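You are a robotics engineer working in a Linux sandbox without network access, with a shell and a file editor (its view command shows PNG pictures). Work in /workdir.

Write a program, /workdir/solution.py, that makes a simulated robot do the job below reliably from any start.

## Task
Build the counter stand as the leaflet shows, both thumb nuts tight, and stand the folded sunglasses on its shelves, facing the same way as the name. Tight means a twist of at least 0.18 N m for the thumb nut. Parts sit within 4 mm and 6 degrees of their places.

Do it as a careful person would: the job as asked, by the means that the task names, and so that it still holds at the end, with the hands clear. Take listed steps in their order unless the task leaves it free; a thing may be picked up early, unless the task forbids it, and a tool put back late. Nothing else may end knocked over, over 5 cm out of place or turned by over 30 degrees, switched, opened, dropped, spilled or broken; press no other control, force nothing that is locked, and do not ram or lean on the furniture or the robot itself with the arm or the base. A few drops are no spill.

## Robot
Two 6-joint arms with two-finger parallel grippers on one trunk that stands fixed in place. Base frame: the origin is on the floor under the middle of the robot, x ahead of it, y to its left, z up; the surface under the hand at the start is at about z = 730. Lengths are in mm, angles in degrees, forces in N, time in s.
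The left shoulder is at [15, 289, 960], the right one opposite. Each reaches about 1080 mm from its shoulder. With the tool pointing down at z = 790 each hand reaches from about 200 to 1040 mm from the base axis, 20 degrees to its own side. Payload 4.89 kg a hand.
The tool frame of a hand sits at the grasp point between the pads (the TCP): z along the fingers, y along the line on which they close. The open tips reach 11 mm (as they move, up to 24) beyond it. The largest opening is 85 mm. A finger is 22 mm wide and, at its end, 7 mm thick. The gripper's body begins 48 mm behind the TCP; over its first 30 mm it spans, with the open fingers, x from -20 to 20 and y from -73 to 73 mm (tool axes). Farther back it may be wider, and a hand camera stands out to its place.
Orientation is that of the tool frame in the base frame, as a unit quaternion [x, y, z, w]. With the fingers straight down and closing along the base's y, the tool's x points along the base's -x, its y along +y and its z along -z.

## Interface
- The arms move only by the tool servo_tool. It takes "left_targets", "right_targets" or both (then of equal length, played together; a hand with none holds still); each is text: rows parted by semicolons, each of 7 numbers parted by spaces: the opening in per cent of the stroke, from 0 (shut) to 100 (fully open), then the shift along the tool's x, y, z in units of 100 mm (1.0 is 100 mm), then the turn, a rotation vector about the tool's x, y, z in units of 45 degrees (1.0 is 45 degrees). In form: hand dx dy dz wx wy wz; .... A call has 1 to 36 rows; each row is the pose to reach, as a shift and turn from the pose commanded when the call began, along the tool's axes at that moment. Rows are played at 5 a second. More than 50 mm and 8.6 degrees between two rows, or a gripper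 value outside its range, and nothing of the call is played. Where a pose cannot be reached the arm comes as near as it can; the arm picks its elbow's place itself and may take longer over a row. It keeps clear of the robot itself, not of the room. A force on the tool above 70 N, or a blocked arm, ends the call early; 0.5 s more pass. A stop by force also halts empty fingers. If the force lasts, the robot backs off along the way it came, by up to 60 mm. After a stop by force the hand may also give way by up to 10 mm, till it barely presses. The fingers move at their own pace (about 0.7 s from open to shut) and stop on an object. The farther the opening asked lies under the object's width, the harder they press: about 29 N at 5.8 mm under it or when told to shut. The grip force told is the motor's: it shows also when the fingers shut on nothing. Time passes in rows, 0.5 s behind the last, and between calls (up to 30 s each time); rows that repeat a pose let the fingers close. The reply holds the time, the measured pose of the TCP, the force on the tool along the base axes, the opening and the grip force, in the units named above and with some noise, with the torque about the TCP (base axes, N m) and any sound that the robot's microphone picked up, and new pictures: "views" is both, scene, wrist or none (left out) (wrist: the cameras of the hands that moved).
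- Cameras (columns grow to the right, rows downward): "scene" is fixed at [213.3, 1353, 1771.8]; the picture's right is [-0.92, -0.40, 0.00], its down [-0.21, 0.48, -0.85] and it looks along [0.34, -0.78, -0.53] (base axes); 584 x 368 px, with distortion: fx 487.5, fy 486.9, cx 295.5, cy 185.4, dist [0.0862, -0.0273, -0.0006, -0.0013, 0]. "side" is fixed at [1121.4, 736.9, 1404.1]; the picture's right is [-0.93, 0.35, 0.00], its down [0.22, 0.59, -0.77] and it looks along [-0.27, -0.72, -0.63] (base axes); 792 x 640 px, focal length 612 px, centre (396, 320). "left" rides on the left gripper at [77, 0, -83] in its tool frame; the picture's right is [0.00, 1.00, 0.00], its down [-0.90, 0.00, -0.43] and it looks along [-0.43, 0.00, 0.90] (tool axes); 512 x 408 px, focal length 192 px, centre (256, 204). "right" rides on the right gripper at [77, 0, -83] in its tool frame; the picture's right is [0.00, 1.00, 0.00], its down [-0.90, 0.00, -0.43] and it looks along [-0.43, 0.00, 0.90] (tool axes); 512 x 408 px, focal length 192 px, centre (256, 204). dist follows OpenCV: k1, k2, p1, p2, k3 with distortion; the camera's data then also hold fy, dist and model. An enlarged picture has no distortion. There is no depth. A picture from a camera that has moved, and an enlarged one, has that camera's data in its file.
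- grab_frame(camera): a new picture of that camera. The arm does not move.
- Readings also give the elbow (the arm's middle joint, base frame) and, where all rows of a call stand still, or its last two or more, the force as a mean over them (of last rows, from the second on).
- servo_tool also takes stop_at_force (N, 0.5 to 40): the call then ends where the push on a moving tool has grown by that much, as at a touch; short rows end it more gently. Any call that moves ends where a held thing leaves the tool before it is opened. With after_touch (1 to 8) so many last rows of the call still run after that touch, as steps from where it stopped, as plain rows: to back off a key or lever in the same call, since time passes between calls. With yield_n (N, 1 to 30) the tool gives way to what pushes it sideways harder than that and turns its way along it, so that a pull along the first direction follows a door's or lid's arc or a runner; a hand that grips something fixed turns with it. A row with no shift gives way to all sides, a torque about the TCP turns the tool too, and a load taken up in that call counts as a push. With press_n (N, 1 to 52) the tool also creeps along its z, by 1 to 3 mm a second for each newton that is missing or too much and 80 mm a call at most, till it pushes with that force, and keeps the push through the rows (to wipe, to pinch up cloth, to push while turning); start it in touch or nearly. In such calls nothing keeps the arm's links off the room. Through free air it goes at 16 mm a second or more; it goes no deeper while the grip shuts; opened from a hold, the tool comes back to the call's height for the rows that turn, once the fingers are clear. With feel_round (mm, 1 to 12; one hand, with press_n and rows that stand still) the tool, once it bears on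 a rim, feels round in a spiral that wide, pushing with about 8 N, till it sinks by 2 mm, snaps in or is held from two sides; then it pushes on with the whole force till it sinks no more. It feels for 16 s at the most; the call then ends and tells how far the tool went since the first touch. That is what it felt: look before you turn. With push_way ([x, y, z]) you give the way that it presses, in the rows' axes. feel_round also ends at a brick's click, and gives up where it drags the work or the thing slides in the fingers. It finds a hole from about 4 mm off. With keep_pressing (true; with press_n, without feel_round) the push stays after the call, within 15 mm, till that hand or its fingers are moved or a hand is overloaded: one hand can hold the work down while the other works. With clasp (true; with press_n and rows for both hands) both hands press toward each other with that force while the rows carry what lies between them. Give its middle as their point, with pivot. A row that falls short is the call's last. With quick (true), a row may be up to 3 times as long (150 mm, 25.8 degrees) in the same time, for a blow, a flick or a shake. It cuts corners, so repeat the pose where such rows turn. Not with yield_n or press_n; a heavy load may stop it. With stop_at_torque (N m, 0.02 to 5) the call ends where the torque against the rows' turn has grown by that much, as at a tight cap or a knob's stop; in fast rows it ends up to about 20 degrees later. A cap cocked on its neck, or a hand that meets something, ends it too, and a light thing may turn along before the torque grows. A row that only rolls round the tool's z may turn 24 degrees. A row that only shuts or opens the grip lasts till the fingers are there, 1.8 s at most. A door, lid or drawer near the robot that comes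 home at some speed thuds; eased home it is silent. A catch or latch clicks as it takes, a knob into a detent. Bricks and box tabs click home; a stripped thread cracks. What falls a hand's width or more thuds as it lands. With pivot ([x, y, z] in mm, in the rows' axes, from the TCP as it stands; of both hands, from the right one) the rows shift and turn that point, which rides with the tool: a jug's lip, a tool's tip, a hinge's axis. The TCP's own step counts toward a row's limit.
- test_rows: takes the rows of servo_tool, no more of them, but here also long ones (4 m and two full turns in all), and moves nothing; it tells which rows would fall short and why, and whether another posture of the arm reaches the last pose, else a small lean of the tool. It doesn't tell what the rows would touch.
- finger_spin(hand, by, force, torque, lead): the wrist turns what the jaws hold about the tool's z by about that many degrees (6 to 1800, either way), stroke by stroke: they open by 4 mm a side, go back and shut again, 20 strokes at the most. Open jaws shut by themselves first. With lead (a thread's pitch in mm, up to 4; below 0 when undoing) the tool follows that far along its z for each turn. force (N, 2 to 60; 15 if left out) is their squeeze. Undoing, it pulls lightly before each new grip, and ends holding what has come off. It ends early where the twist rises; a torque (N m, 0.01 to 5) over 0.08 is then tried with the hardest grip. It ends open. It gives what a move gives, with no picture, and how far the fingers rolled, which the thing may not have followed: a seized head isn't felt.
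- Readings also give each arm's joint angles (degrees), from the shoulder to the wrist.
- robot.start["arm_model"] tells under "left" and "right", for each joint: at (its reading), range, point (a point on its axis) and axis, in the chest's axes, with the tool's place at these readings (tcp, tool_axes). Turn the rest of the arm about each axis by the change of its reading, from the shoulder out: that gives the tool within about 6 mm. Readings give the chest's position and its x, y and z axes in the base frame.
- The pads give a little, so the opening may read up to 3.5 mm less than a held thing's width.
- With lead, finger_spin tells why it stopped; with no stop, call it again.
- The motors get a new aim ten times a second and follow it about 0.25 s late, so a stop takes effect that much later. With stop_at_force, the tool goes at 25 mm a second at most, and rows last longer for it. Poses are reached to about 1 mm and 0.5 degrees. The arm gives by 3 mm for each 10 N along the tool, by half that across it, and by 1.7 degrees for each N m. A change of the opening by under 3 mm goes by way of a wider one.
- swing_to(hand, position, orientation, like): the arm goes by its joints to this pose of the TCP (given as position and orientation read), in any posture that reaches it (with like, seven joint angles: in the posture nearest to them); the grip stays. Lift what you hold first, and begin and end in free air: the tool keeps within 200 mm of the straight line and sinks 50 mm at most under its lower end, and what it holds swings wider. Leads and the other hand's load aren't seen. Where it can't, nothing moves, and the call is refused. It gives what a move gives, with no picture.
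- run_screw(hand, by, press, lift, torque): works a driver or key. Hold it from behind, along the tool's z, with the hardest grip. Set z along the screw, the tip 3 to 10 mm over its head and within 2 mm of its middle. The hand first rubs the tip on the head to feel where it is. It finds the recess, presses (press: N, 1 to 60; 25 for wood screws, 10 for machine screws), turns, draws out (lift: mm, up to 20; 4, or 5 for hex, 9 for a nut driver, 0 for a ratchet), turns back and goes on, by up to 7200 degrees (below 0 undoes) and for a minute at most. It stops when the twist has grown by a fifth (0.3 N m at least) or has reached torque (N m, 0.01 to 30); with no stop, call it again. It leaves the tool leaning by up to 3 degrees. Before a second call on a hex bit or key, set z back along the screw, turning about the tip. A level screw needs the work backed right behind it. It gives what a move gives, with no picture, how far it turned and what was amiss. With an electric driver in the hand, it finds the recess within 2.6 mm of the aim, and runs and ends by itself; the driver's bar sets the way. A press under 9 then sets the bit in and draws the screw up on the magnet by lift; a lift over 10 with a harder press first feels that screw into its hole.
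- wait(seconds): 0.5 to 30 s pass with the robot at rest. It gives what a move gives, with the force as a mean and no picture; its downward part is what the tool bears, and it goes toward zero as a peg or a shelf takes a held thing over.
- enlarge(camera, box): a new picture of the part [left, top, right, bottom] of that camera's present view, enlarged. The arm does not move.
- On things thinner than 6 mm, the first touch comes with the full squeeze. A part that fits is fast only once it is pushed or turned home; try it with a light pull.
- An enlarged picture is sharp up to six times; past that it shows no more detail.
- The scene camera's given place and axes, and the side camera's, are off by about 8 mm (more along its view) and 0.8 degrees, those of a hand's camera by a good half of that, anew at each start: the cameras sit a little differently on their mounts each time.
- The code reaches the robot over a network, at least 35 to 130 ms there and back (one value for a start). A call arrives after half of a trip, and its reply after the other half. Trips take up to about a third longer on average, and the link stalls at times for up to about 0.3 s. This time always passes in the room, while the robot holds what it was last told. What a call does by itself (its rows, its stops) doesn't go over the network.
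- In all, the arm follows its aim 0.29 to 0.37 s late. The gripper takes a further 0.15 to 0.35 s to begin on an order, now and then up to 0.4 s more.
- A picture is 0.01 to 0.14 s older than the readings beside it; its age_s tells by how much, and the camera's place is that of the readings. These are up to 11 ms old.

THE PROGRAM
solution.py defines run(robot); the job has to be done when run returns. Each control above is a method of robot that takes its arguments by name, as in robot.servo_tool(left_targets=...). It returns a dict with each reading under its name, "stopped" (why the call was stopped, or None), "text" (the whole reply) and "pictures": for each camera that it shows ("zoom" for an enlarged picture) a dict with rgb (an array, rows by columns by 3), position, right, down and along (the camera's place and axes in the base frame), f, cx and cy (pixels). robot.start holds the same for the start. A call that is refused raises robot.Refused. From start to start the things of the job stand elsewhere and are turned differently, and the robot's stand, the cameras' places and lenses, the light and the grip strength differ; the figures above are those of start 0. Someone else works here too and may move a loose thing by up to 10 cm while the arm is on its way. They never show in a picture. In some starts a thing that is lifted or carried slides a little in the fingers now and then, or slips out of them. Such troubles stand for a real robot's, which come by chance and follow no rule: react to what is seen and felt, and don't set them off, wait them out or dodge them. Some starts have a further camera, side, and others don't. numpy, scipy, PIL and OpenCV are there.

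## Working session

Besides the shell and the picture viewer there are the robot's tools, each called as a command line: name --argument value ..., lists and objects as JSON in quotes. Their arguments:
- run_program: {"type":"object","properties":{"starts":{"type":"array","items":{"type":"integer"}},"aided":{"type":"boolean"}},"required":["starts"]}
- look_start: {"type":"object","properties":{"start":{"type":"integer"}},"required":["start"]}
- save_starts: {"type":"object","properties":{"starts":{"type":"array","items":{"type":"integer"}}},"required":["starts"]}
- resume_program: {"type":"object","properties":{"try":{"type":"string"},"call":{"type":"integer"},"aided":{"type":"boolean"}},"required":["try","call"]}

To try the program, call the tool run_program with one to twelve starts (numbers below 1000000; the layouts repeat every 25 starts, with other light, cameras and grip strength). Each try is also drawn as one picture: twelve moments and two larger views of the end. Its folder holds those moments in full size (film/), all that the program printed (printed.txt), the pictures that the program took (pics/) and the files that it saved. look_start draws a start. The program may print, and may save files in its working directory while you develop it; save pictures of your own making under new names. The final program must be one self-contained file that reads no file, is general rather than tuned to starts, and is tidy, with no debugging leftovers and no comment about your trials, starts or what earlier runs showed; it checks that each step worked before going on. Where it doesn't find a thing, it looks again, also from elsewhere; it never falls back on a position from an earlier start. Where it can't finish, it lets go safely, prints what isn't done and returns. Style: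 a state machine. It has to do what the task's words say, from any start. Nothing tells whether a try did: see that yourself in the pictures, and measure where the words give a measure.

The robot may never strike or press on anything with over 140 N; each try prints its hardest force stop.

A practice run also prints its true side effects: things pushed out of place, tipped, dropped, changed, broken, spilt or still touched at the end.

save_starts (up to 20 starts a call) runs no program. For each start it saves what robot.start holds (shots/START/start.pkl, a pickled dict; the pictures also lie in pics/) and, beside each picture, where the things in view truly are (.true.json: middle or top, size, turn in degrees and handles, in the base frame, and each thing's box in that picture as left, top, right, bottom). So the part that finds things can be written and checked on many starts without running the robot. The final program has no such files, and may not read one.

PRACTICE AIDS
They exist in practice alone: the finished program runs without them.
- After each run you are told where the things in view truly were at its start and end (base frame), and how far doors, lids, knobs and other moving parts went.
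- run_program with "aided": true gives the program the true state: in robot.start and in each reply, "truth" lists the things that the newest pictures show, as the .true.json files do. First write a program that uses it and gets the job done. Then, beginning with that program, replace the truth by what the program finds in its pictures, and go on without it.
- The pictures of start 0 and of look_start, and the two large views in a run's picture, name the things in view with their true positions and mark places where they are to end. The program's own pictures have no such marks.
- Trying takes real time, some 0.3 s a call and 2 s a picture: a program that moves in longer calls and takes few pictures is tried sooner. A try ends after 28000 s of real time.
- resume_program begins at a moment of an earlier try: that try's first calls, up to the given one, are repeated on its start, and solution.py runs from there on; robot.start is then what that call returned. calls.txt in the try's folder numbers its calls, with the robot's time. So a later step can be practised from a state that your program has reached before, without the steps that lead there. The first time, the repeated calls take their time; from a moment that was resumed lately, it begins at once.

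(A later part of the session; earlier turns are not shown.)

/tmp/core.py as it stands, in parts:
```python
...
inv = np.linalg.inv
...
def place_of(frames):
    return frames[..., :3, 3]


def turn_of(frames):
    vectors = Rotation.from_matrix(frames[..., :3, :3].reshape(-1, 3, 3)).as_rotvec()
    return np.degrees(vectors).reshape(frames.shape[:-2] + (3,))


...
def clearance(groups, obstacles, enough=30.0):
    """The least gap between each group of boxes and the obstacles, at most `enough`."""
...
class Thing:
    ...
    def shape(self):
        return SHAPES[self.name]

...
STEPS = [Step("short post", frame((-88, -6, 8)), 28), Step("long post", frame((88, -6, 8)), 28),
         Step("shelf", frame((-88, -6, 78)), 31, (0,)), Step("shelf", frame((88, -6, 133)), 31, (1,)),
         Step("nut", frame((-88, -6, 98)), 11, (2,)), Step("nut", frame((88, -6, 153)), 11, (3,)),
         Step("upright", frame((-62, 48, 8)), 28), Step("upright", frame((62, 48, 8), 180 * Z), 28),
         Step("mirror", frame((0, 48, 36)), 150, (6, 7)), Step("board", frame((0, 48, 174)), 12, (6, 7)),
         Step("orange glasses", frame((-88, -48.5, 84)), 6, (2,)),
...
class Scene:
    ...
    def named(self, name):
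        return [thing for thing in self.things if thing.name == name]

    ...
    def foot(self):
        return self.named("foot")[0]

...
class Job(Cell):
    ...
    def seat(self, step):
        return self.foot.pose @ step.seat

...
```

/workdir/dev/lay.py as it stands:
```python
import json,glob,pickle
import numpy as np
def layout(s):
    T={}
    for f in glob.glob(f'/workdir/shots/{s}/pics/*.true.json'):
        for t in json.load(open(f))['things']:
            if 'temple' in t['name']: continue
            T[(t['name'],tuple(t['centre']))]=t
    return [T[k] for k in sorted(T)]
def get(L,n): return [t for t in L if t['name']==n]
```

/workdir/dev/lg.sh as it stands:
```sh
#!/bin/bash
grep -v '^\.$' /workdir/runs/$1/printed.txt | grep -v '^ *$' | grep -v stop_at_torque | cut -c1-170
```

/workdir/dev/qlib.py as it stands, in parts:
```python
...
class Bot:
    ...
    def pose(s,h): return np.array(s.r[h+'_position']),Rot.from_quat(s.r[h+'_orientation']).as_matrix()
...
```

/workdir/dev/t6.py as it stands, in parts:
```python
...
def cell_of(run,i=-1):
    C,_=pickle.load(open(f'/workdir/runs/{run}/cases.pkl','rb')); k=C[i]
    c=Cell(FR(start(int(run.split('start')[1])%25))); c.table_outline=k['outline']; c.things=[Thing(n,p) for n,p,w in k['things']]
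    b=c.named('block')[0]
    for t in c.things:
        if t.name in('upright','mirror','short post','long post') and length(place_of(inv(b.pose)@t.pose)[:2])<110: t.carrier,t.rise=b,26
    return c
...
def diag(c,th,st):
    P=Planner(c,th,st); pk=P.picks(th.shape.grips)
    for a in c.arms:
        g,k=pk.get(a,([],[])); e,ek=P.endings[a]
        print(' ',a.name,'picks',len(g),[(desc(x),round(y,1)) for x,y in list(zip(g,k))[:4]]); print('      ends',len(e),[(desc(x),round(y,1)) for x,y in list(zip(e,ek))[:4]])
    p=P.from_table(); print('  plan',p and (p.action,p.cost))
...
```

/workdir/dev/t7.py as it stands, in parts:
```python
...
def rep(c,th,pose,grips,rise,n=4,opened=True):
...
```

View /tmp/m.png

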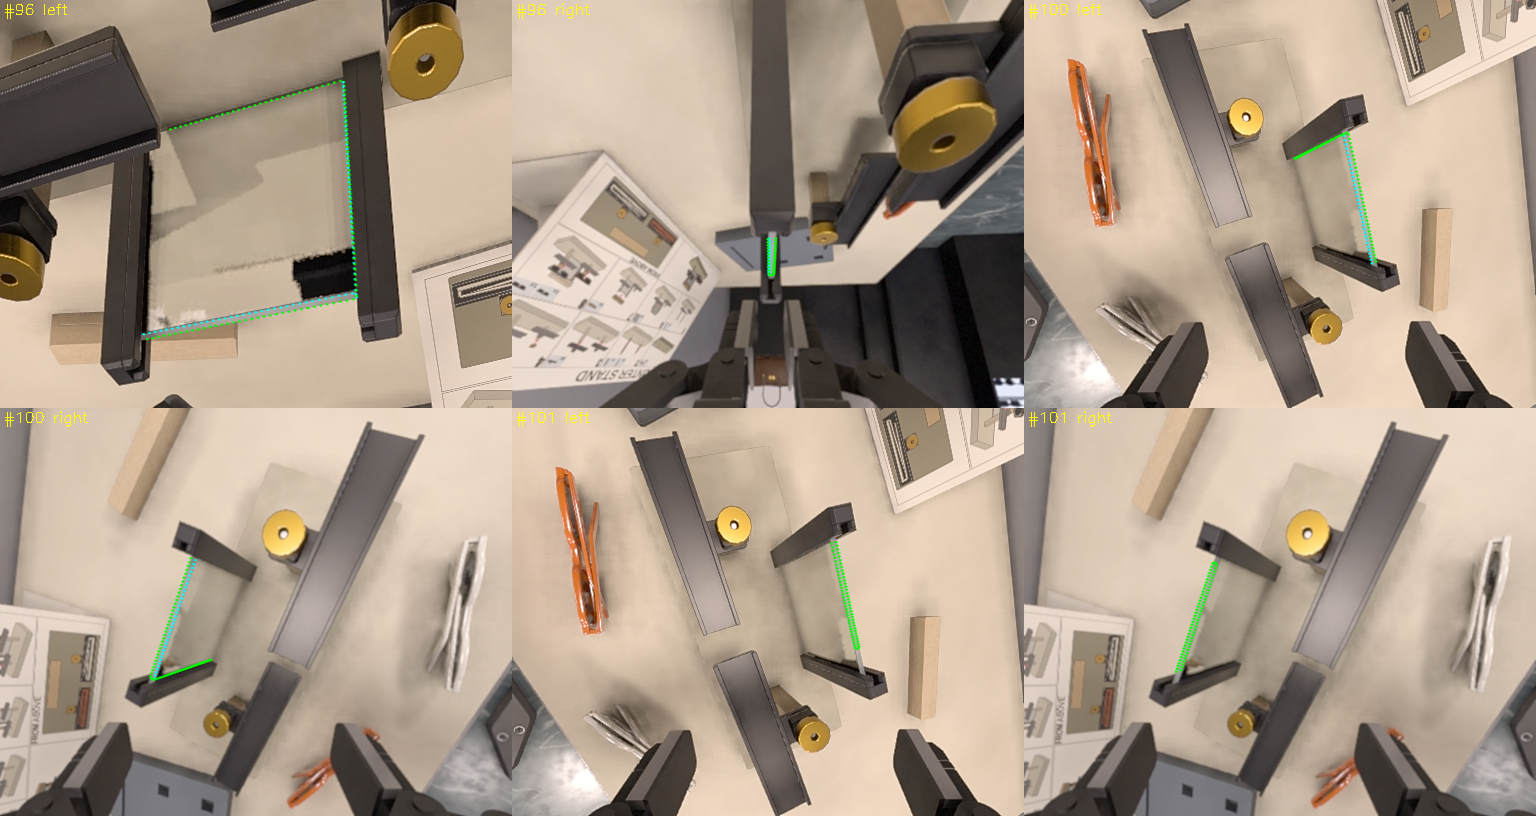

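```bash
cd /workdir; dev/lg.sh 018_start43 | awk '/APPROACH mirror/{f=1} f' | head -50; grep -n "" runs/018_start43/calls.txt | tail -75 | head -40 | cut -c1-220
```

```text
 798 APPROACH mirror
     #92 measure mirror q0.99 a0.55 s0.50 shift [-0.1  0.2 -0.3] [-2.8 -0.2  0.2] | true [-0.6  1.   0.3] yaw 0 tilt 3
 808 TAKE mirror
     #93 measure mirror q0.98 a0.51 s0.47 shift [-0.3 -0.3 -0.4] [-0.1  0.1 -0.1] | true [-0.5  0.7  0.7] yaw 0 tilt 3
     clasp w 4.0 22.2 F [0.7 1.1 0.3]
     plan mirror left hand over 8.8 spot (-32, 0, 124) w 4 skew 0 lean 5 cpu 1
 818 HAND_OVER mirror
       > the held thing left the tool; the commanded pose  F [-0.3 -1.9  0.9] tz -0.01 w 0.0 20.7 {}
hand_over: the mirror slipped out of the hand
 822 RECOVER mirror
 827 SEARCH mirror
     #94 measure foot q0.94 a0.21 s0.34 shift [0.2 0.  0. ] [-0.   0.  -0.1] | true [-0.1 -0.3 -0. ] yaw 0 tilt 0
     #95 measure block q0.79 a0.65 s2.11 shift [2.  0.5 0. ] [0.  0.  0.2] | true [0.2 0.2 0. ] yaw 0 tilt 0
     #96 measure mirror q0.30 a-0.02 s0.91 shift [ 0.6 -2.8 -1.4] [ 1.7 -0.1 -0.4] | true [-71.2  14.8 -41.4] yaw 2 tilt 90
     #97 find mirror q0.83 a0.54 s0.27 at [814.5  18.8 758. ] up [0. 1. 0.] | true [  6.7 237.    0. ] yaw 177 tilt 90
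     #98 measure mirror q0.70 a0.37 s0.83 shift [ 0.6 -0.   0. ] [0.  0.  0.1] | true [  6.1 237.    0. ] yaw 177 tilt 90
     #99 find mirror q0.94 a0.67 s0.47 at [865.9 -58.  756.5] up [ 0.   1.  -0.1] | true [ 15.5 244.6   9.2] yaw 87 tilt 90
the mirror is out of reach where it was seen
 890 SEARCH mirror
     #100 measure foot q0.97 a0.68 s0.54 shift [ 0.1 -0.1  0. ] [-0.  0.  0.] | true [-0.  -0.2 -0. ] yaw -0 tilt 0
     #101 measure block q0.86 a0.85 s0.15 shift [0.2 0.6 0. ] [0.  0.  0.1] 
     #102 measure mirror q0.00 a0.00 s0.00 shift [ 0. -0.  0.] [ 0. -0.  0.] | true [ 15.5 244.6   9.2] yaw 87 tilt 90
     #103 find mirror q0.79 a0.68 s0.97 at [799.  -46.7 739.6] up [-0.1  0.1  1. ] | true [ 96.8 304.5 -45.5] yaw -4 tilt 90
     #104 measure mirror q0.51 a0.22 s3.08 shift [ 0.2  2.5 -0. ] [-0.   0.   0.1] | true [ 96.6 302.  -45.5] yaw -4 tilt 90
     #105 find mirror q0.95 a0.81 s0.38 at [ 921.8 -105.9  759.3] up [-0.   1.  -0.1] | true [ 28.4 352.5   8.3] yaw -3 tilt 90
the mirror is out of reach where it was seen
 955 SEARCH mirror
     #106 measure foot q0.87 a0.40 s0.42 shift [ 0.2 -0.1  0. ] [-0.  0. -0.] | true [-0.1 -0.2 -0. ] yaw -0 tilt 0
     #107 measure block q0.96 a0.92 s0.48 shift [1.8 0.6 0. ] [0.  0.  0.2] 
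     #108 measure mirror q0.77 a0.00 s0.00 shift [ 1.3 -0.1  0. ] [-0.  -0.   0.1] | true [ 27.1 352.6   8.3] yaw -3 tilt 90
     #109 find mirror q0.93 a0.52 s0.56 at [ 840.  -220.9  769.9] up [0.5 0.1 0.9] | true [ 50.3 440.3 -68.5] yaw 1 tilt 90
     #110 measure mirror q0.50 a0.08 s1.75 shift [0.1 0.9 0. ] [-0. -0.  0.] | true [ 50.2 439.4 -68.5] yaw 1 tilt 90
     #111 find mirror q0.82 a0.61 s0.33 at [1126.3   82.   732. ] up [0. 1. 0.] | true [-239.7  234.    26. ] yaw -97 tilt 90
1020 GIVE_UP mirror
1020 RECOVER mirror
Not done: mirror, board, orange glasses, white glasses
t=1020 done 8/12 rss 213 cpu 221
822 hand_over: the mirror slipped out of the hand
822 recover mirror
827 search mirror
890 search mirror
955 search mirror
1020 give_up mirror
1020 recover mirror
430:430 779.3 s enlarge
431:431 782.5 s servo_tool
432:432 783.3 s servo_tool
433:433 784.1 s servo_tool
434:434 784.9 s servo_tool
435:435 787.8 s servo_tool
436:436 789.0 s servo_tool
437:437 790.4 s servo_tool
438:438 792.0 s servo_tool
439:439 793.0 s wait
440:440 793.1 s enlarge
441:441 793.2 s enlarge
442:442 797.6 s servo_tool
443:443 806.8 s servo_tool
444:444 807.9 s wait
445:445 807.9 s enlarge
446:446 809.6 s servo_tool
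447:447 812.6 s servo_tool
448:448 814.2 s servo_tool
449:449 815.3 s wait
450:450 815.3 s enlarge
451:451 817.2 s servo_tool
452:452 818.4 s servo_tool
453:453 821.6 s servo_tool
454:454 823.4 s servo_tool
455:455 827.4 s servo_tool
456:456 832.2 s servo_tool
457:457 837.6 s servo_tool
458:458 838.7 s wait
459:459 838.7 s enlarge
460:460 844.0 s servo_tool
461:461 848.9 s servo_tool
462:462 850.1 s wait
463:463 850.1 s enlarge
464:464 855.0 s servo_tool
465:465 872.5 s servo_tool
466:466 873.5 s wait
467:467 873.5 s enlarge
468:468 878.8 s servo_tool
469:469 884.3 s servo_tool
```

```bash
cd /workdir; dev/lg.sh 018_start35 | awk '/APPROACH orange/{f=1} f' | head -120
```

```text
1058 APPROACH orange glasses
     #111 measure orange glasses q0.81 a0.78 s0.80 shift [1.4 0.  0. ] [ 0.  0. -0.] | true [-0.1  0.4  0.5] yaw -0 tilt 0
1068 TAKE orange glasses
     #112 measure orange glasses q0.80 a0.64 s0.74 shift [ 0.1 -0.2  0. ] [0.  0.  0.2] | true [-0.2  0.6  0.5] yaw -0 tilt 0
     clasp w 12.2 14.5 F [-0.2  0.1 -0.2]
     plan orange glasses left seat 0.5 spot (-54, 3.0, 32) w 12 skew 0 lean 0 cpu 0
1080 MOUNT orange glasses
       > the held thing left the tool; the commanded pose at [-41.6 -69.5  34.7] 2 F [-2.3 -0.1 -0.3] tz 0.01 w 7.1 0.0 {}
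mount: the orange glasses slipped out of the hand
1082 RECOVER orange glasses
1088 SEARCH orange glasses
     #113 measure foot q0.96 a0.47 s0.65 shift [0.1 0.2 0. ] [ 0.   0.  -0.1] | true [ 0.2  0.4 -0. ] yaw 0 tilt 0
     #114 measure block q0.92 a0.80 s1.70 shift [1.3 0.3 0. ] [0.  0.  0.2] 
     #115 measure orange glasses q0.03 a-0.63 s1.88 shift [-0.2 -0.1  0. ] [0.  0.  0.1] | true [-65.9  25.4 -18.5] yaw 7 tilt 90
     #116 find orange glasses q0.70 a0.24 s1.86 at [623.2 112.3 733. ] up [0. 1. 0.] | true [0. 0. 0.] yaw 0 tilt 90
     #117 measure orange glasses q0.66 a0.28 s3.61 shift [0.1 0.1 0. ] [ 0. -0. -0.] | true [-0.1 -0.1  0. ] yaw 0 tilt 90
     #118 find orange glasses q0.66 a0.28 s3.60 at [623.5 112.4 733. ] up [0. 1. 0.] | true [-0.2 -0.2  0. ] yaw 0 tilt 90
     plan orange glasses left hand over 3.8 spot (-36, 0, 22.0) w 44 skew 0 lean 90 cpu 3
1142 APPROACH orange glasses
     #119 measure orange glasses q0.58 a0.33 s0.91 shift [0.3 0.7 0. ] [ 0.  -0.  -0.2] | true [-0.3 -0.8  0. ] yaw 0 tilt 90
     #120 find orange glasses q0.00 a0.00 s0.00 at [0. 0. 0.] up [0. 0. 1.] | true [603.  105.  711.5] yaw -70 tilt 90
1176 TAKE orange glasses
     #121 measure orange glasses q0.60 a0.32 s0.85 shift [-0.3 -0.3  0. ] [ 0.  -0.   0.2] | true [-0.  -0.5  0. ] yaw 0 tilt 90
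       > the held thing left the tool; the commanded pose  F [-0.6 -0.5  1.2] tz -0.04 w 16.8 1.1 {}
     clasp w 9.0 1.3 F [-3.2  0.5  2.2]
take: the fingers did not find the orange glasses
1205 RECOVER orange glasses
     plan orange glasses left hand over 3.8 spot (-36, 0, 22.0) w 44 skew 0 lean 90 cpu 3
1210 APPROACH orange glasses
     #122 measure orange glasses q0.28 a-0.28 s0.88 shift [0.  0.5 0. ] [-0.  -0.  -0.6] | true [10.7 15.7  0. ] yaw 41 tilt 90
     #123 find orange glasses q0.49 a0.13 s0.45 at [662.2 105.8 730. ] up [0. 0. 1.] | true [-48.2  16.2 -18.5] yaw 174 tilt 90
the orange glasses is not where it was expected
1216 SEARCH orange glasses
     #124 measure foot q0.92 a0.63 s0.32 shift [0.8 0.3 0. ] [0. 0. 0.] | true [-0.5  0.3 -0. ] yaw 0 tilt 0
     #125 measure block q0.96 a0.80 s1.42 shift [1.7 0.1 0. ] [0.  0.  0.2] 
     #126 measure orange glasses q0.34 a-0.33 s1.87 shift [0.2 0.  0. ] [ 0. -0. -0.] | true [10.5 16.2  0. ] yaw 40 tilt 90
     #127 find orange glasses q0.71 a0.41 s1.88 at [626.1 140.4 733. ] up [0. 1. 0.] | true [-1.3  0.2  0. ] yaw 0 tilt 90
     #128 measure orange glasses q0.67 a0.38 s3.67 shift [-0.5  0.2  0. ] [0. 0. 0.] | true [-0.8 -0.   0. ] yaw 0 tilt 90
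     #129 find orange glasses q0.67 a0.39 s3.68 at [625.5 140.7 733. ] up [0. 1. 0.] | true [-0.8 -0.1  0. ] yaw 0 tilt 90
     plan orange glasses left hand over 3.8 spot (-36, 0, 22.0) w 44 skew 0 lean 90 cpu 4
1272 APPROACH orange glasses
     #130 measure orange glasses q0.59 a0.35 s0.91 shift [-0.3  0.4  0. ] [ 0.  0. -0.] | true [-0.5 -0.5  0. ] yaw 0 tilt 90
     #131 find orange glasses q0.00 a0.00 s0.00 at [0. 0. 0.] up [0. 0. 1.] | true [614.  122.  711.5] yaw -30 tilt 90
1306 TAKE orange glasses
     #132 measure orange glasses q0.63 a0.30 s0.83 shift [-0.1  0.3  0. ] [ 0.   0.  -0.1] | true [-0.4 -0.8  0. ] yaw 0 tilt 90
     clasp w 27.7 15.8 F [-0.2  0.   1. ]
take: the fingers did not find the orange glasses
1329 RECOVER orange glasses
     plan orange glasses left hand over 3.8 spot (-36, 0, 22.0) w 44 skew 0 lean 90 cpu 4
1334 APPROACH orange glasses
     #133 measure orange glasses q0.35 a-0.11 s0.91 shift [2.3 8.1 0. ] [-0.   0.   3.8] | true [-2.8  8.3  0. ] yaw 15 tilt 90
     #134 find orange glasses q0.53 a0.07 s0.48 at [656.6 157.8 730. ] up [0. 0. 1.] | true [-42.6 -18.8 -18.5] yaw 157 tilt 90
the orange glasses is not where it was expected
1341 SEARCH orange glasses
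     #135 measure foot q0.93 a0.57 s0.33 shift [0.  0.3 0. ] [ 0. -0. -0.] | true [ 0.3  0.2 -0. ] yaw 0 tilt 0
     #136 measure block q0.95 a0.79 s1.63 shift [0.9 0.3 0. ] [0.  0.  0.1] | true [1.3 0.1 0. ] yaw -0 tilt 0
     #137 measure orange glasses q0.46 a-0.07 s1.92 shift [2.1 7.8 0. ] [0.  0.  5.7] | true [-2.6  8.6  0. ] yaw 13 tilt 90
     #138 find orange glasses q0.72 a0.38 s1.87 at [618.1 160.6 733. ] up [0. 1. 0.] | true [ 0.  -0.5  0. ] yaw 0 tilt 90
     #139 measure orange glasses q0.67 a0.36 s3.60 shift [ 0.1 -0.4  0. ] [ 0.  -0.   0.1] | true [-0.1 -0.1  0. ] yaw 0 tilt 90
     #140 find orange glasses q0.67 a0.36 s3.62 at [618.2 160.2 733. ] up [0. 1. 0.] | true [-0.1 -0.1  0. ] yaw 0 tilt 90
     plan orange glasses left hand over 3.8 spot (-36, 0, 22.0) w 44 skew 0 lean 90 cpu 2
1397 APPROACH orange glasses
     #141 measure orange glasses q0.61 a0.37 s0.91 shift [-0.5 -0.2  0. ] [ 0.  -0.  -0.1] | true [0.4 0.1 0. ] yaw 0 tilt 90
     #142 find orange glasses q0.00 a0.00 s0.00 at [0. 0. 0.] up [0. 0. 1.] | true [614.  139.  711.5] yaw -11 tilt 90
1432 TAKE orange glasses
     #143 measure orange glasses q0.58 a0.28 s0.84 shift [0.4 0.6 0. ] [ 0.  -0.  -0.2] | true [ 0.  -0.4  0. ] yaw 0 tilt 90
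     clasp w 28.0 13.3 F [0.4 0.  0.1]
take: the fingers did not find the orange glasses
1453 RECOVER orange glasses
     plan orange glasses left hand over 3.8 spot (-36, 0, 22.0) w 44 skew 0 lean 90 cpu 3
1459 APPROACH orange glasses
     #144 measure orange glasses q0.36 a-0.07 s0.92 shift [-1.  10.7  0. ] [ 0.  -0.   6.1] | true [-4.6  5.5  0. ] yaw 14 tilt 90
     #145 find orange glasses q0.00 a0.00 s0.00 at [0. 0. 0.] up [0. 0. 1.] | true [608.  155.  711.5] yaw 9 tilt 90
the orange glasses is not where it was expected
1465 SEARCH orange glasses
     #146 measure foot q0.97 a0.61 s0.45 shift [0.2 0.1 0. ] [-0.  0. -0.] | true [ 0.1  0.5 -0. ] yaw 0 tilt 0
     #147 measure block q0.97 a0.84 s1.97 shift [ 0.9 -0.2  0. ] [0.  0.  0.1] 
     #148 measure orange glasses q0.38 a-0.11 s1.84 shift [-1.   7.7  0. ] [0. 0. 3.] | true [-4.6  8.4  0. ] yaw 17 tilt 90
     #149 find orange glasses q0.65 a0.38 s1.84 at [604.3 176.4 733. ] up [0. 1. 0.] | true [ 0.5 -0.1  0. ] yaw 0 tilt 90
     #150 measure orange glasses q0.65 a0.37 s3.60 shift [0.2 0.2 0. ] [-0.  -0.   0.1] | true [ 0.3 -0.3  0. ] yaw 0 tilt 90
     #151 find orange glasses q0.66 a0.38 s3.62 at [604.5 176.5 733. ] up [0. 1. 0.] | true [ 0.3 -0.3  0. ] yaw 0 tilt 90
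     plan orange glasses left hand over 3.8 spot (-36, 0, 22.0) w 44 skew 0 lean 90 cpu 3
1524 APPROACH orange glasses
     #152 measure orange glasses q0.58 a0.36 s0.91 shift [-0.7  0.2  0. ] [ 0.   0.  -0.3] | true [ 1.  -0.5  0. ] yaw 1 tilt 90
     #153 find orange glasses q0.43 a0.01 s0.73 at [574.4 134.5 730. ] up [0. 0. 1.] | true [ 33.6  20.5 -18.5] yaw 1 tilt 90
1558 TAKE orange glasses
     #154 measure orange glasses q0.61 a0.31 s0.84 shift [0.3 0.3 0. ] [-0.  -0.   0.4] | true [ 0.6 -0.8  0. ] yaw 0 tilt 90
     clasp w 30.2 19.3 F [ 0.6 -0.2  1.3]
take: the fingers did not find the orange glasses
1576 RECOVER orange glasses
     plan orange glasses left hand over 3.8 spot (-36, 0, 22.0) w 44 skew 0 lean 90 cpu 4
1582 APPROACH orange glasses
     #155 measure orange glasses q0.43 a-0.03 s0.92 shift [-2.4  8.9  0. ] [0.  0.  4.7] | true [-4.6  2.7  0. ] yaw 12 tilt 90
     #156 find orange glasses q0.52 a0.11 s0.43 at [619.  216.2 730. ] up [0. 0. 1.] | true [-19.  -49.2 -18.5] yaw 141 tilt 90
the orange glasses is not where it was expected
1588 SEARCH orange glasses
     #157 measure foot q0.95 a0.70 s0.26 shift [0.3 0.4 0. ] [ 0.  0. -0.] | true [ 0.   0.2 -0. ] yaw 0 tilt 0
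     #158 measure block q0.96 a0.80 s1.41 shift [ 1.3 -0.1  0. ] [ 0.  0. -0.] | true [0.9 0.5 0. ] yaw -0 tilt 0
     #159 measure orange glasses q0.42 a-0.02 s1.89 shift [-3.6  4.8  0. ] [0.  0.  6.5] | true [-3.4  6.8  0. ] yaw 10 tilt 90
     #160 find orange glasses q0.72 a0.36 s1.87 at [590.1 186.3 733. ] up [0. 1. 0.] | true [0.9 0.2 0. ] yaw 0 tilt 90
     #161 measure orange glasses q0.67 a0.35 s3.60 shift [0.3 0.2 0. ] [-0. -0. -0.] | true [0.7 0.  0. ] yaw 0 tilt 90
     #162 find orange glasses q0.67 a0.36 s3.65 at [590.4 186.5 733. ] up [0. 1. 0.] | true [ 0.6 -0.   0. ] yaw 0 tilt 90
     plan orange glasses left hand over 3.8 spot (-36, 0, 22.0) w 44 skew 0 lean 90 cpu 3
1647 APPROACH orange glasses
     #163 measure orange glasses q0.59 a0.33 s0.90 shift [0.1 0.  0. ] [ 0.   0.  -0.6] | true [ 0.5 -0.   0. ] yaw 1 tilt 90
     #164 find orange glasses q0.00 a0.00 s0.00 at [0. 0. 0.] up [0. 0. 1.] | true [600.  167.  711.5] yaw 25 tilt 90
1683 TAKE orange glasses
     #165 measure orange glasses q0.54 a0.26 s0.88 shift [-0.1  0.1  0. ] [0.  0.  0.1] | true [ 0.6 -0.1  0. ] yaw 1 tilt 90
       > - heard: thud, thud  F [-0.3 -0.1  0.2] tz 0.02 w 32.3 0.1 {}
     clasp w 8.1 0.1 F [ 1.3 -0.7  0.3]
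take: the fingers did not find the orange glasses
1712 RECOVER orange glasses
     plan orange glasses left hand over 3.8 spot (-36, 0, 22.0) w 44 skew 0 lean 90 cpu 3
1717 APPROACH orange glasses
     #166 measure orange glasses q0.05 a-0.58 s0.91 shift [-1.5  0.3  0. ] [ 0.   0.  -0.4] | true [  55.  -268.3   18. ] yaw -99 tilt 0
     #167 find orange glasses q0.00 a0.00 s0.00 at [0. 0. 0.] up [0. 0. 1.] | true [ 534.  -232.     1.5] yaw 21 tilt 175
the orange glasses is not where it was expected
1728 SEARCH orange glasses
     #168 measure foot q0.96 a0.57 s0.34 shift [0.6 0.1 0. ] [-0. -0. -0.] | true [-0.2  0.5 -0. ] yaw 0 tilt 0
     #169 measure block q0.96 a0.82 s1.70 shift [1.3 0.5 0. ] [0.  0.  0.2] | true [ 0.9 -0.   0. ] yaw -1 tilt 0
```

```bash
cd /workdir/dev; python cl.py 018_start35 '[119,121,122,132,133,143]' 1 3 0
```

```text
import 2.0
```

View /tmp/m.png

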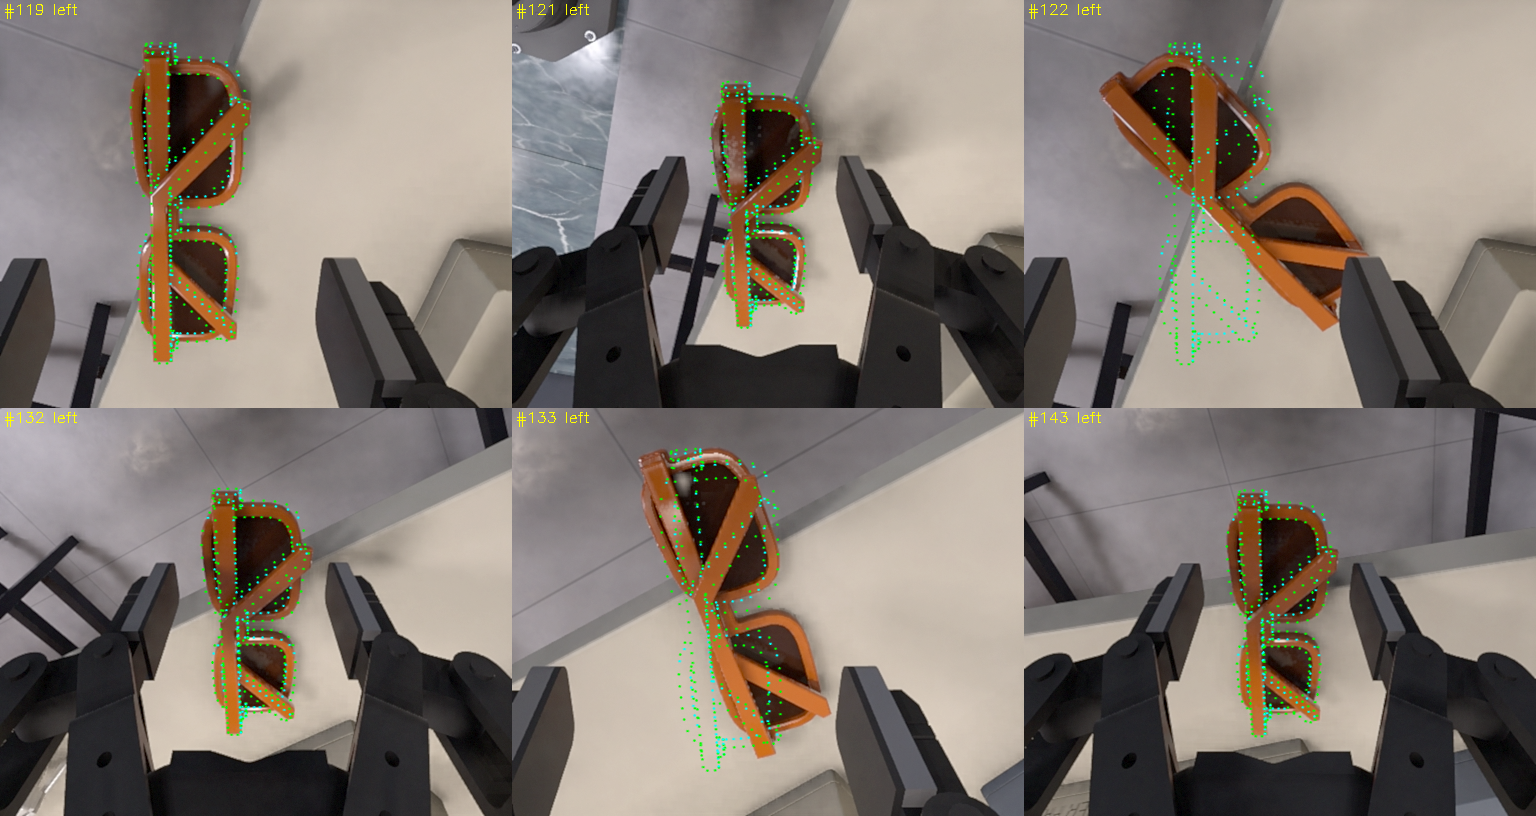

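```bash
cd /workdir; dev/lg.sh 018_start48 | awk '/APPROACH board/{f=1} f' | head -90; for s in 33 47; do grep -A1 ARRIVE runs/018_start$s/printed.txt | cut -c1-700; done
```

```text
 913 APPROACH board
     #97 measure board q0.99 a0.89 s0.81 shift [ 0.5 -0.2  0. ] [0.  0.  0.1] | true [-0.3 -0.3  0. ] yaw 0 tilt 0
 920 TAKE board
     #98 measure board q0.97 a0.84 s0.70 shift [-0.6  0.2  0. ] [0.  0.  0.1] | true [ 0.3 -0.5  0. ] yaw 0 tilt 0
     clasp w 28.2 38.8 F [-0.3  0.5  0.1]
     plan board right seat 0.6 spot (30, 0, 19) w 28 skew 0 lean 15 cpu 0
 931 MOUNT board
       > the held thing left the tool; the commanded pose heard: thud at [38.2 85.1 35.1] -36 F [ 1.3 -0.3 -1. ] tz 0.02 w 0.0 30.8 {}
mount: the board slipped out of the hand
 935 RECOVER board
 940 SEARCH board
     #99 measure foot q0.90 a0.32 s0.36 shift [-0.   0.2  0. ] [-0.   0.   0.1] | true [ 0.1 -0.6 -0. ] yaw 0 tilt 0
     #100 measure block q1.00 a0.49 s0.05 shift [-0.   0.2  0. ] [0. 0. 0.] 
     #101 measure board q0.25 a-0.46 s1.43 shift [-1.9 -5.  -0.7] [ 0.1  0.4 -4. ] | true [ 140.2  -83.3 -173.3] yaw -50 tilt 0
     #102 find board q0.86 a0.88 s1.91 at [1016.4 -255.8  730. ] up [0. 0. 1.] | true [-0.4  0.8  0. ] yaw -0 tilt 0
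     #103 measure board q0.94 a0.90 s3.87 shift [-0.3  0.4  0. ] [0. 0. 0.] | true [-0.1  0.3  0. ] yaw -0 tilt 0
     #104 find board q0.94 a0.90 s3.87 at [1016.1 -255.3  730. ] up [0. 0. 1.] | true [-0.1  0.3  0. ] yaw -0 tilt 0
     plan board right seat 0.6 spot (30, 0, 19) w 28 skew 0 lean 15 cpu 0
1001 IDENTIFY board
     #105 measure board q0.84 a0.91 s1.90 shift [-0.  -0.2  0. ] [0.  0.  0.4] | true [-0.1  0.5  0. ] yaw -0 tilt 0
     markings 1.00
     markings 0.00
     markings -3.55
     markings -2.55
     plan board right seat 0.5 spot (0, 0, 19) w 28 skew 0 lean 15 cpu 0
1045 APPROACH board
     #106 measure board q0.96 a0.90 s0.89 shift [ 0.4 -0.3  0. ] [ 0.   0.  -0.6] | true [-0.5  0.8  0. ] yaw 0 tilt 0
1053 TAKE board
     #107 measure board q0.99 a0.88 s0.69 shift [-0.3  0.7  0. ] [0.  0.  0.3] | true [-0.2  0.1  0. ] yaw -0 tilt 0
     clasp w 28.1 38.6 F [ 0.5  0.4 -0.2]
     plan board right seat 0.0 spot (0, 0, 19) w 28 skew 0 lean 15 cpu 0
1064 MOUNT board
     #108 measure board q0.94 a0.93 s1.51 shift [-0.3  0.3  0.5] [-0.2  0.  -0.3] | true [-0.5 -0.   0.4] yaw 0 tilt 0
     #109 measure board q0.94 a0.93 s1.51 shift [-0.3  0.3  0.5] [-0.1  0.  -0.3] | true [-0.5 -0.   0.3] yaw 0 tilt 0
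     #110 measure upright q0.72 a0.65 s0.35 shift [ 0.2 -0.  -0.1] [ 0.2 -0.1 -0.3] | true [-0.   0.3 -0. ] yaw 1 tilt 0
     #111 measure upright q0.93 a0.72 s0.41 shift [ 0.   0.1 -0.1] [-0.4  0.2 -0. ] | true [0.6 0.3 0.1] yaw 0 tilt 0
       > the force on the tool changed by as much as was  at [ 0.1 -1.2 -0.4] -0 F [ 0.1 -0.4  0.8] tz 0.03 w 28.1 38.7 {'stop_at_force': 5}
1082 RELEASE board
     #112 measure board q0.92 a0.86 s1.98 shift [-0.3 -0.1 -0.7] [1.1 0.1 0.1] | true [-0.5  0.7  0.6] yaw 0 tilt 0
     plan orange glasses right seat 0.4 spot (36, 5.5, 32) w 17 skew 0 lean 0 cpu 0
1091 APPROACH orange glasses
     #113 measure orange glasses q0.79 a0.67 s0.80 shift [ 2.  -0.4  0. ] [0.  0.  0.2] | true [-0.   0.1  0.5] yaw 0 tilt 0
1098 TAKE orange glasses
     #114 measure orange glasses q0.83 a0.58 s0.61 shift [ 0.1 -0.1  0. ] [0.  0.  0.1] | true [-0.2  0.2  0.5] yaw 0 tilt 0
     clasp w 17.4 7.6 F [-0.1  0.6  0.5]
     plan orange glasses right seat 0.4 spot (36, 5.5, 32) w 17 skew 0 lean 0 cpu 0
1108 MOUNT orange glasses
     #115 measure orange glasses q0.63 a0.44 s1.47 shift [ 0.4  0.2 -0.6] [-1.2  0.3 -0.4] | true [0.3 0.3 0.3] yaw -0 tilt 0
     #116 measure orange glasses q0.65 a0.42 s1.47 shift [ 0.3  0.2 -0.6] [ 0.4  0.3 -0.4] | true [-0.2  0.3  0.5] yaw -0 tilt 0
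     #117 measure shelf q0.89 a0.62 s1.18 shift [ 0.1 -1.4  0.4] [ 1.7  0.  -0.3] | true [0.2 0.3 0.2] yaw 1 tilt 1
       > the force on the tool changed by as much as was  at [-0.4  0.8  2.5] -0 F [ 0.5  0.9 -0.1] tz 0.0 w 17.4 6.7 {'stop_at_force': 2.5}
1126 RELEASE orange glasses
     #118 measure orange glasses q0.72 a0.40 s1.65 shift [-1.2  2.5 -1. ] [ 0.8 -1.3  2.2] | true [-0.2  0.4  0.4] yaw 0 tilt 2
the white glasses is out of reach where it was seen
1136 SEARCH white glasses
     #119 measure foot q0.97 a0.63 s0.42 shift [ 0. -0.  0.] [-0.  0. -0.] | true [ 0.1 -0.4 -0. ] yaw 0 tilt 0
     #120 measure block q0.88 a0.73 s0.19 shift [ 1.2 -0.1  0. ] [0.  0.  0.2] 
     #121 measure white glasses q0.77 a0.57 s1.86 shift [ 1.8 -1.   0. ] [0.  0.  0.3] | true [-0.2  0.5 -0.5] yaw -0 tilt 0
     #122 find white glasses q0.75 a0.57 s1.84 at [ 710.5 -283.2  730. ] up [0. 0. 1.] | true [-0.5  1.2 -0.5] yaw -0 tilt 0
     #123 measure white glasses q0.77 a0.56 s3.60 shift [ 0.  -0.7  0. ] [ 0.   0.  -0.1] | true [-0.2  1.1 -0.5] yaw -0 tilt 0
     #124 find white glasses q0.77 a0.57 s3.58 at [ 710.2 -283.1  730. ] up [0. 0. 1.] | true [-0.2  1.1 -0.5] yaw -0 tilt 0
the white glasses is out of reach where it was seen
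1199 SEARCH white glasses
     #125 measure foot q0.97 a0.61 s0.42 shift [0.2 0.1 0. ] [-0.   0.  -0.1] | true [-0.1 -0.6 -0. ] yaw 0 tilt 0
     #126 measure block q0.82 a0.71 s0.21 shift [ 1.8 -0.   0. ] [0.  0.  0.3] 
     #127 measure white glasses q0.76 a0.56 s1.85 shift [0.3 0.5 0. ] [0.  0.  0.3] | true [-0.5  0.7 -0.5] yaw -0 tilt 0
     #128 find white glasses q0.76 a0.56 s1.86 at [ 710.5 -282.7  730. ] up [0. 0. 1.] | true [-0.5  0.7 -0.5] yaw -0 tilt 0
     #129 measure white glasses q0.78 a0.55 s3.63 shift [-0.2 -0.4  0. ] [ 0.   0.  -0.3] | true [-0.4  1.  -0.5] yaw -0 tilt 0
     #130 find white glasses q0.79 a0.56 s3.62 at [ 710.4 -283.1  730. ] up [0. 0. 1.] | true [-0.4  1.1 -0.5] yaw -0 tilt 0
1280 GIVE_UP white glasses
1280 RECOVER white glasses
Not done: white glasses
t=1280 done 11/12 rss 207 cpu 290
935 mount heard: thud
935 mount: the board slipped out of the hand
935 recover board
940 search board
1136 search white glasses
1199 search white glasses
1280 give_up white glasses
1280 recover white glasses
     ARRIVE (np.float64(18.007202240378273), np.float64(0.31844611101647335)) [ 13.8  37.   99.4 156.2  85.5 -11.8] [ 13.6  35.4  98.6 153.5  85.6 -12.2] ['t: 520.3', "right joints allow a turn about the tool's z of: [180.0, -160.0]"]
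approach: the right arm did not arrive
     ARRIVE (np.float64(26.717971479885804), np.float64(0.5124656148411381)) [-29.4 -17.2 120.7 103.9  89.8 -29.6] [-29.4 -17.3 116.6  99.4  90.  -29.4] ['t: 851.7', "right joints allow a turn about the tool's z of: [200.0, -140.0]"]
approach: the right arm did not arrive
```

```bash
cd /workdir/dev; cat t3.py | head -60; python cl.py 018_start43 '[97]' 1 3 0
```

```text
from off import *
class FR:
    def __init__(s,st): s.start=st
def mkcell(s):
    c=Cell(FR(start(s))); c.things=things(s)
    pts=np.concatenate([carry(t.pose,t.shape.corners) for t in c.things])[:,:2].astype(np.float32)
    c.table_outline=cv2.convexHull(np.float32([(600,-720),(1300,-720),(1300,520),(600,520)]))
    c.things.append(Thing('easel',frame((1020,265,730),(0,0,-92))))
    return c
if __name__=='__main__':
  for s in eval(sys.argv[1]):
    c=mkcell(s); left=list(c.things); out=[]; t0=time.time()
    for st in STEPS:
        ps=[(Planner(c,th,st).from_table(),th) for th in left if th.name==st.name]
        p,th=min(ps,key=lambda x:x[0].cost if x[0] else 999)
        left.remove(th)
        out.append('%s%s%s%.1f'%(p.arm.name[0].upper(),{'seat':'','put down':'-put','hand over':'-hand'}[p.action],'*'*(not np.allclose(p.grip.skew,np.eye(4))),p.cost) if p else '[%s NONE]'%st.name)
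        th.pose=c.foot.pose@st.seat
    print(s,' '.join(out),'%.1fs'%(time.time()-t0),flush=True)
import 2.4
```

View /tmp/m.png

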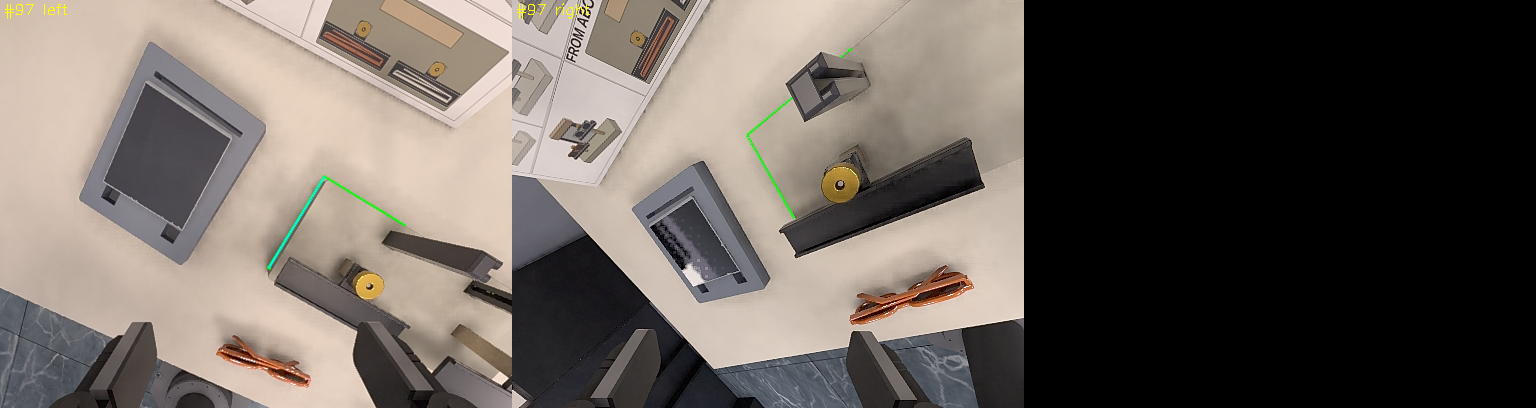

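```bash
cd /workdir/dev; cat > t8.py <<'E'
from t7 import *
c=cell_of('018_start48'); th=c.named('white glasses')[0]
for t in c.things: print(t.name,t.pose[:3,3].round(),turn_of(t.pose).round(), 'rel',place_of(inv(c.foot.pose)@t.pose).round())
diag(c,th,STEPS[11])
print('pick');rep(c,th,th.pose,th.shape.grips,15,3)
print('seat');rep(c,th,c.foot.pose@STEPS[11].seat,th.shape.grips,22,3)
for t in c.things:
    print(t.name,clearance((c.foot.pose@STEPS[11].seat@th.shape.hull)[None],t.hull,50))
E
python t8.py; cat off.py | head -50
```

```text
import 1.9
easel [1074.  138.  730.] [ -0.  -0. -93.] rel [-328.  212.   -0.]
block [838. 136. 730.] [  0.   0. -86.] rel [-305.  -23.   -0.]
short post [835. -81. 738.] [ -0.   0. -96.] rel [-88.  -7.   8.]
long post [ 819. -256.  738.] [  0.  -0. -97.] rel [88. -6.  8.]
mirror [ 881. -174.  766.] [  1.  -0. -95.] rel [-0. 48. 36.]
upright [ 887. -113.  738.] [ -0.  -0. -97.] rel [-61.  49.   8.]
upright [ 875. -235.  738.] [-0. -0. 84.] rel [62. 48.  8.]
orange glasses [795. -77. 813.] [ -0.  -2. -93.] rel [-89. -46.  83.]
nut [834. -81. 828.] [  0.   0. -95.] rel [-88.  -7.  98.]
nut [ 816. -257.  883.] [  0.   0. -96.] rel [ 88.  -8. 153.]
board [ 881. -174.  903.] [  1.  -1. -95.] rel [ -0.  48. 173.]
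shelf [834. -82. 808.] [  2.  -2. -95.] rel [-88.  -7.  78.]
shelf [ 816. -255.  864.] [  2.  -2. -95.] rel [ 87.  -9. 134.]
white glasses [ 711. -283.  730.] [  0.   0. -83.] rel [ 124. -111.    0.]
foot [ 833. -170.  730.] [  0.   0. -95.] rel [0. 0. 0.]
  left picks 0 []
      ends 0 []
  right picks 0 []
      ends 24 [('spot (36, 5.5, 32) lean -0', np.float64(0.4)), ('spot (36, 5.5, 32) lean -0', np.float64(0.4)), ('spot (-54, 3.0, 32) lean -0', np.float64(0.5)), ('spot (-54, 3.0, 32) lean -0', np.float64(0.5))]
  plan None
pick
   left free spot (-24, 6.5, 32) lean -45 w 19 skew [0. 0. 0.] spare 107 room 4 [ 29.  67.  59. 157.  55. -44.]
   left free spot (-24, 6.5, 32) lean -45 w 19 skew [0. 0. 0.] spare 107 room 4 [ 29.  67.  59. 157.  55. 136.]
   left free spot (-24, 6.5, 32) lean -45 w 19 skew [0. 0. 0.] spare 107 room 3 [ 29.  67.  59. 157.  55. 136.]
   left any spot (-24, 6.5, 32) lean -45 w 19 skew [0. 0. 0.] spare 107 room 4 [ 29.  67.  59. 157.  55. -44.]
   left any spot (-24, 6.5, 32) lean -45 w 19 skew [0. 0. 0.] spare 107 room 4 [ 29.  67.  59. 157.  55. 136.]
   right free spot (-24, 6.5, 32) lean -45 w 19 skew [0. 0. 0.] spare 211 room 4 [ 18.  50.  84. 124. 134. -76.]
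   right free spot (-24, 6.5, 32) lean -45 w 19 skew [0. 0. 0.] spare 211 room 4 [ 18.  50.  84. 124. 134. 104.]
   right free spot (-24, 6.5, 32) lean -45 w 19 skew [0. 0. 0.] spare 211 room 3 [ 18.  50.  84. 124. 134. 104.]
   right any spot (36, 0, 21.0) lean -90 w 42 skew [0. 0. 0.] spare 335 room -51 [-10.  79. 108. 277.  72.  90.]
   right any spot (36, 0, 21.0) lean -90 w 42 skew [0. 0. 0.] spare 335 room -51 [-10.  79. 108. 277.  72. -90.]
seat
   left free spot (36, 5.5, 32) lean -30 w 17 skew [0. 0. 0.] spare -25 room 4 [ 30.  80.   0.  94.  63. 118.]
   left free spot (36, 5.5, 32) lean -30 w 17 skew [0. 0. 0.] spare -25 room 4 [ 30.  80.   0.  94.  63. -62.]
   left free spot (36, 5.5, 32) lean -30 w 17 skew [0. 0. 0.] spare -25 room 4 [ 30.  80.   0.  94.  63. 118.]
   left any spot (-36, 0, 21.0) lean -90 w 42 skew [0. 0. 0.] spare 116 room -5 [ 33.  74.  62. 226.  88.  90.]
   left any spot (-36, 0, 21.0) lean -90 w 42 skew [0. 0. 0.] spare 116 room -5 [ 33.  74.  62. 226.  88. -90.]
   right free spot (36, 5.5, 32) lean 30 w 17 skew [0. 0. 0.] spare 193 room 8 [-11.  35.  82. 114.  60.  84.]
   right free spot (36, 5.5, 32) lean 30 w 17 skew [0. 0. 0.] spare 193 room 8 [-11.  35.  82. 114.  60. -96.]
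   right free spot (36, 5.5, 32) lean 30 w 17 skew [0. 0. 0.] spare 193 room 8 [-11.  35.  82. 114.  60.  84.]
   right any spot (36, 0, 21.0) lean -90 w 42 skew [0. 0. 0.] spare 350 room -2 [ -6.  59. 110. 260.  74. -90.]
   right any spot (36, 0, 21.0) lean -90 w 42 skew [0. 0. 0.] spare 350 room -2 [ -6.  59. 110. 260.  74.  90.]
easel [50.]
block [50.]
short post [50.]
long post [17.36]
mirror [50.]
upright [50.]
upright [50.]
orange glasses [40.56]
nut [50.]
nut [10.44]
board [50.]
shelf [50.]
shelf [0.01]
white glasses [50.]
foot [50.]
import sys,pickle,time,glob,importlib; sys.path[:0]=['/tmp','/workdir/dev']
import subprocess; subprocess.run('cat /workdir/src/[a-z]_*.py > /tmp/core.py',shell=True)
t0=time.time()
from core import *
print('import %.1f'%(time.time()-t0))
import core
from lay import layout,get
np.set_printoptions(precision=2,suppress=True,linewidth=170)
def tpose(t):
    T=frame([*t['centre'][:2],t['foot_top_z'][0]],[0,0,t['yaw']])
    return T@frame((0,21,0)) if 'shelf' in t['name'] else T
SH={'concrete foot':FOOT,'drilled block':BLOCK,'grooved upright':UPRIGHT,'long maple post':LONG_POST,'short maple post':SHORT_POST,'mirror panel':MIRROR,'name board':BOARD,'sample sunglasses':SHAPES['white glasses'],'small shelf':SHELF,'thumb nut':NUT}
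NM={'concrete foot':'foot','drilled block':'block','grooved upright':'upright','long maple post':'long post','short maple post':'short post','mirror panel':'mirror','name board':'board','small shelf':'shelf','thumb nut':'nut'}
def from_truth(L):
    return [Thing(NM.get(t['name']) or ('orange glasses' if t['size'][2]==44 else 'white glasses'),tpose(t)) for t in L if t['name'] in SH]
def things(s):
    W=from_truth(layout(s))
    if not any(t.name=='block' for t in W):
        lp=[t for t in W if t.name=='long post'][0]; W.append(Thing('block',lp.pose@frame((-45,71.5,-6))))
    b=[t for t in W if t.name=='block'][0]
    for t in W:
        if t.name in('upright','mirror','short post','long post'): t.carrier,t.rise=b,26
    return W
def start(s): return pickle.load(open(f'/workdir/shots/{s}/start.pkl','rb'))
if __name__=='__main__':
    for n in 'FOOT BLOCK SHORT_POST LONG_POST UPRIGHT SHELF NUT MIRROR BOARD WHITE_GLASSES EASEL'.split():
        S=getattr(core,n); print(n,len(S.edges),len(S.faces),len(S.grips))
    for s in range(25):
        W=things(s); print(s,len(W),' '.join('%s(%d,%d|%d)'%(t.name[:3],*t.pose[:2,3],turn_of(t.pose)[2]) for t in W if t.name in('foot','block','board','shelf','nut','orange glasses','white glasses')))
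```

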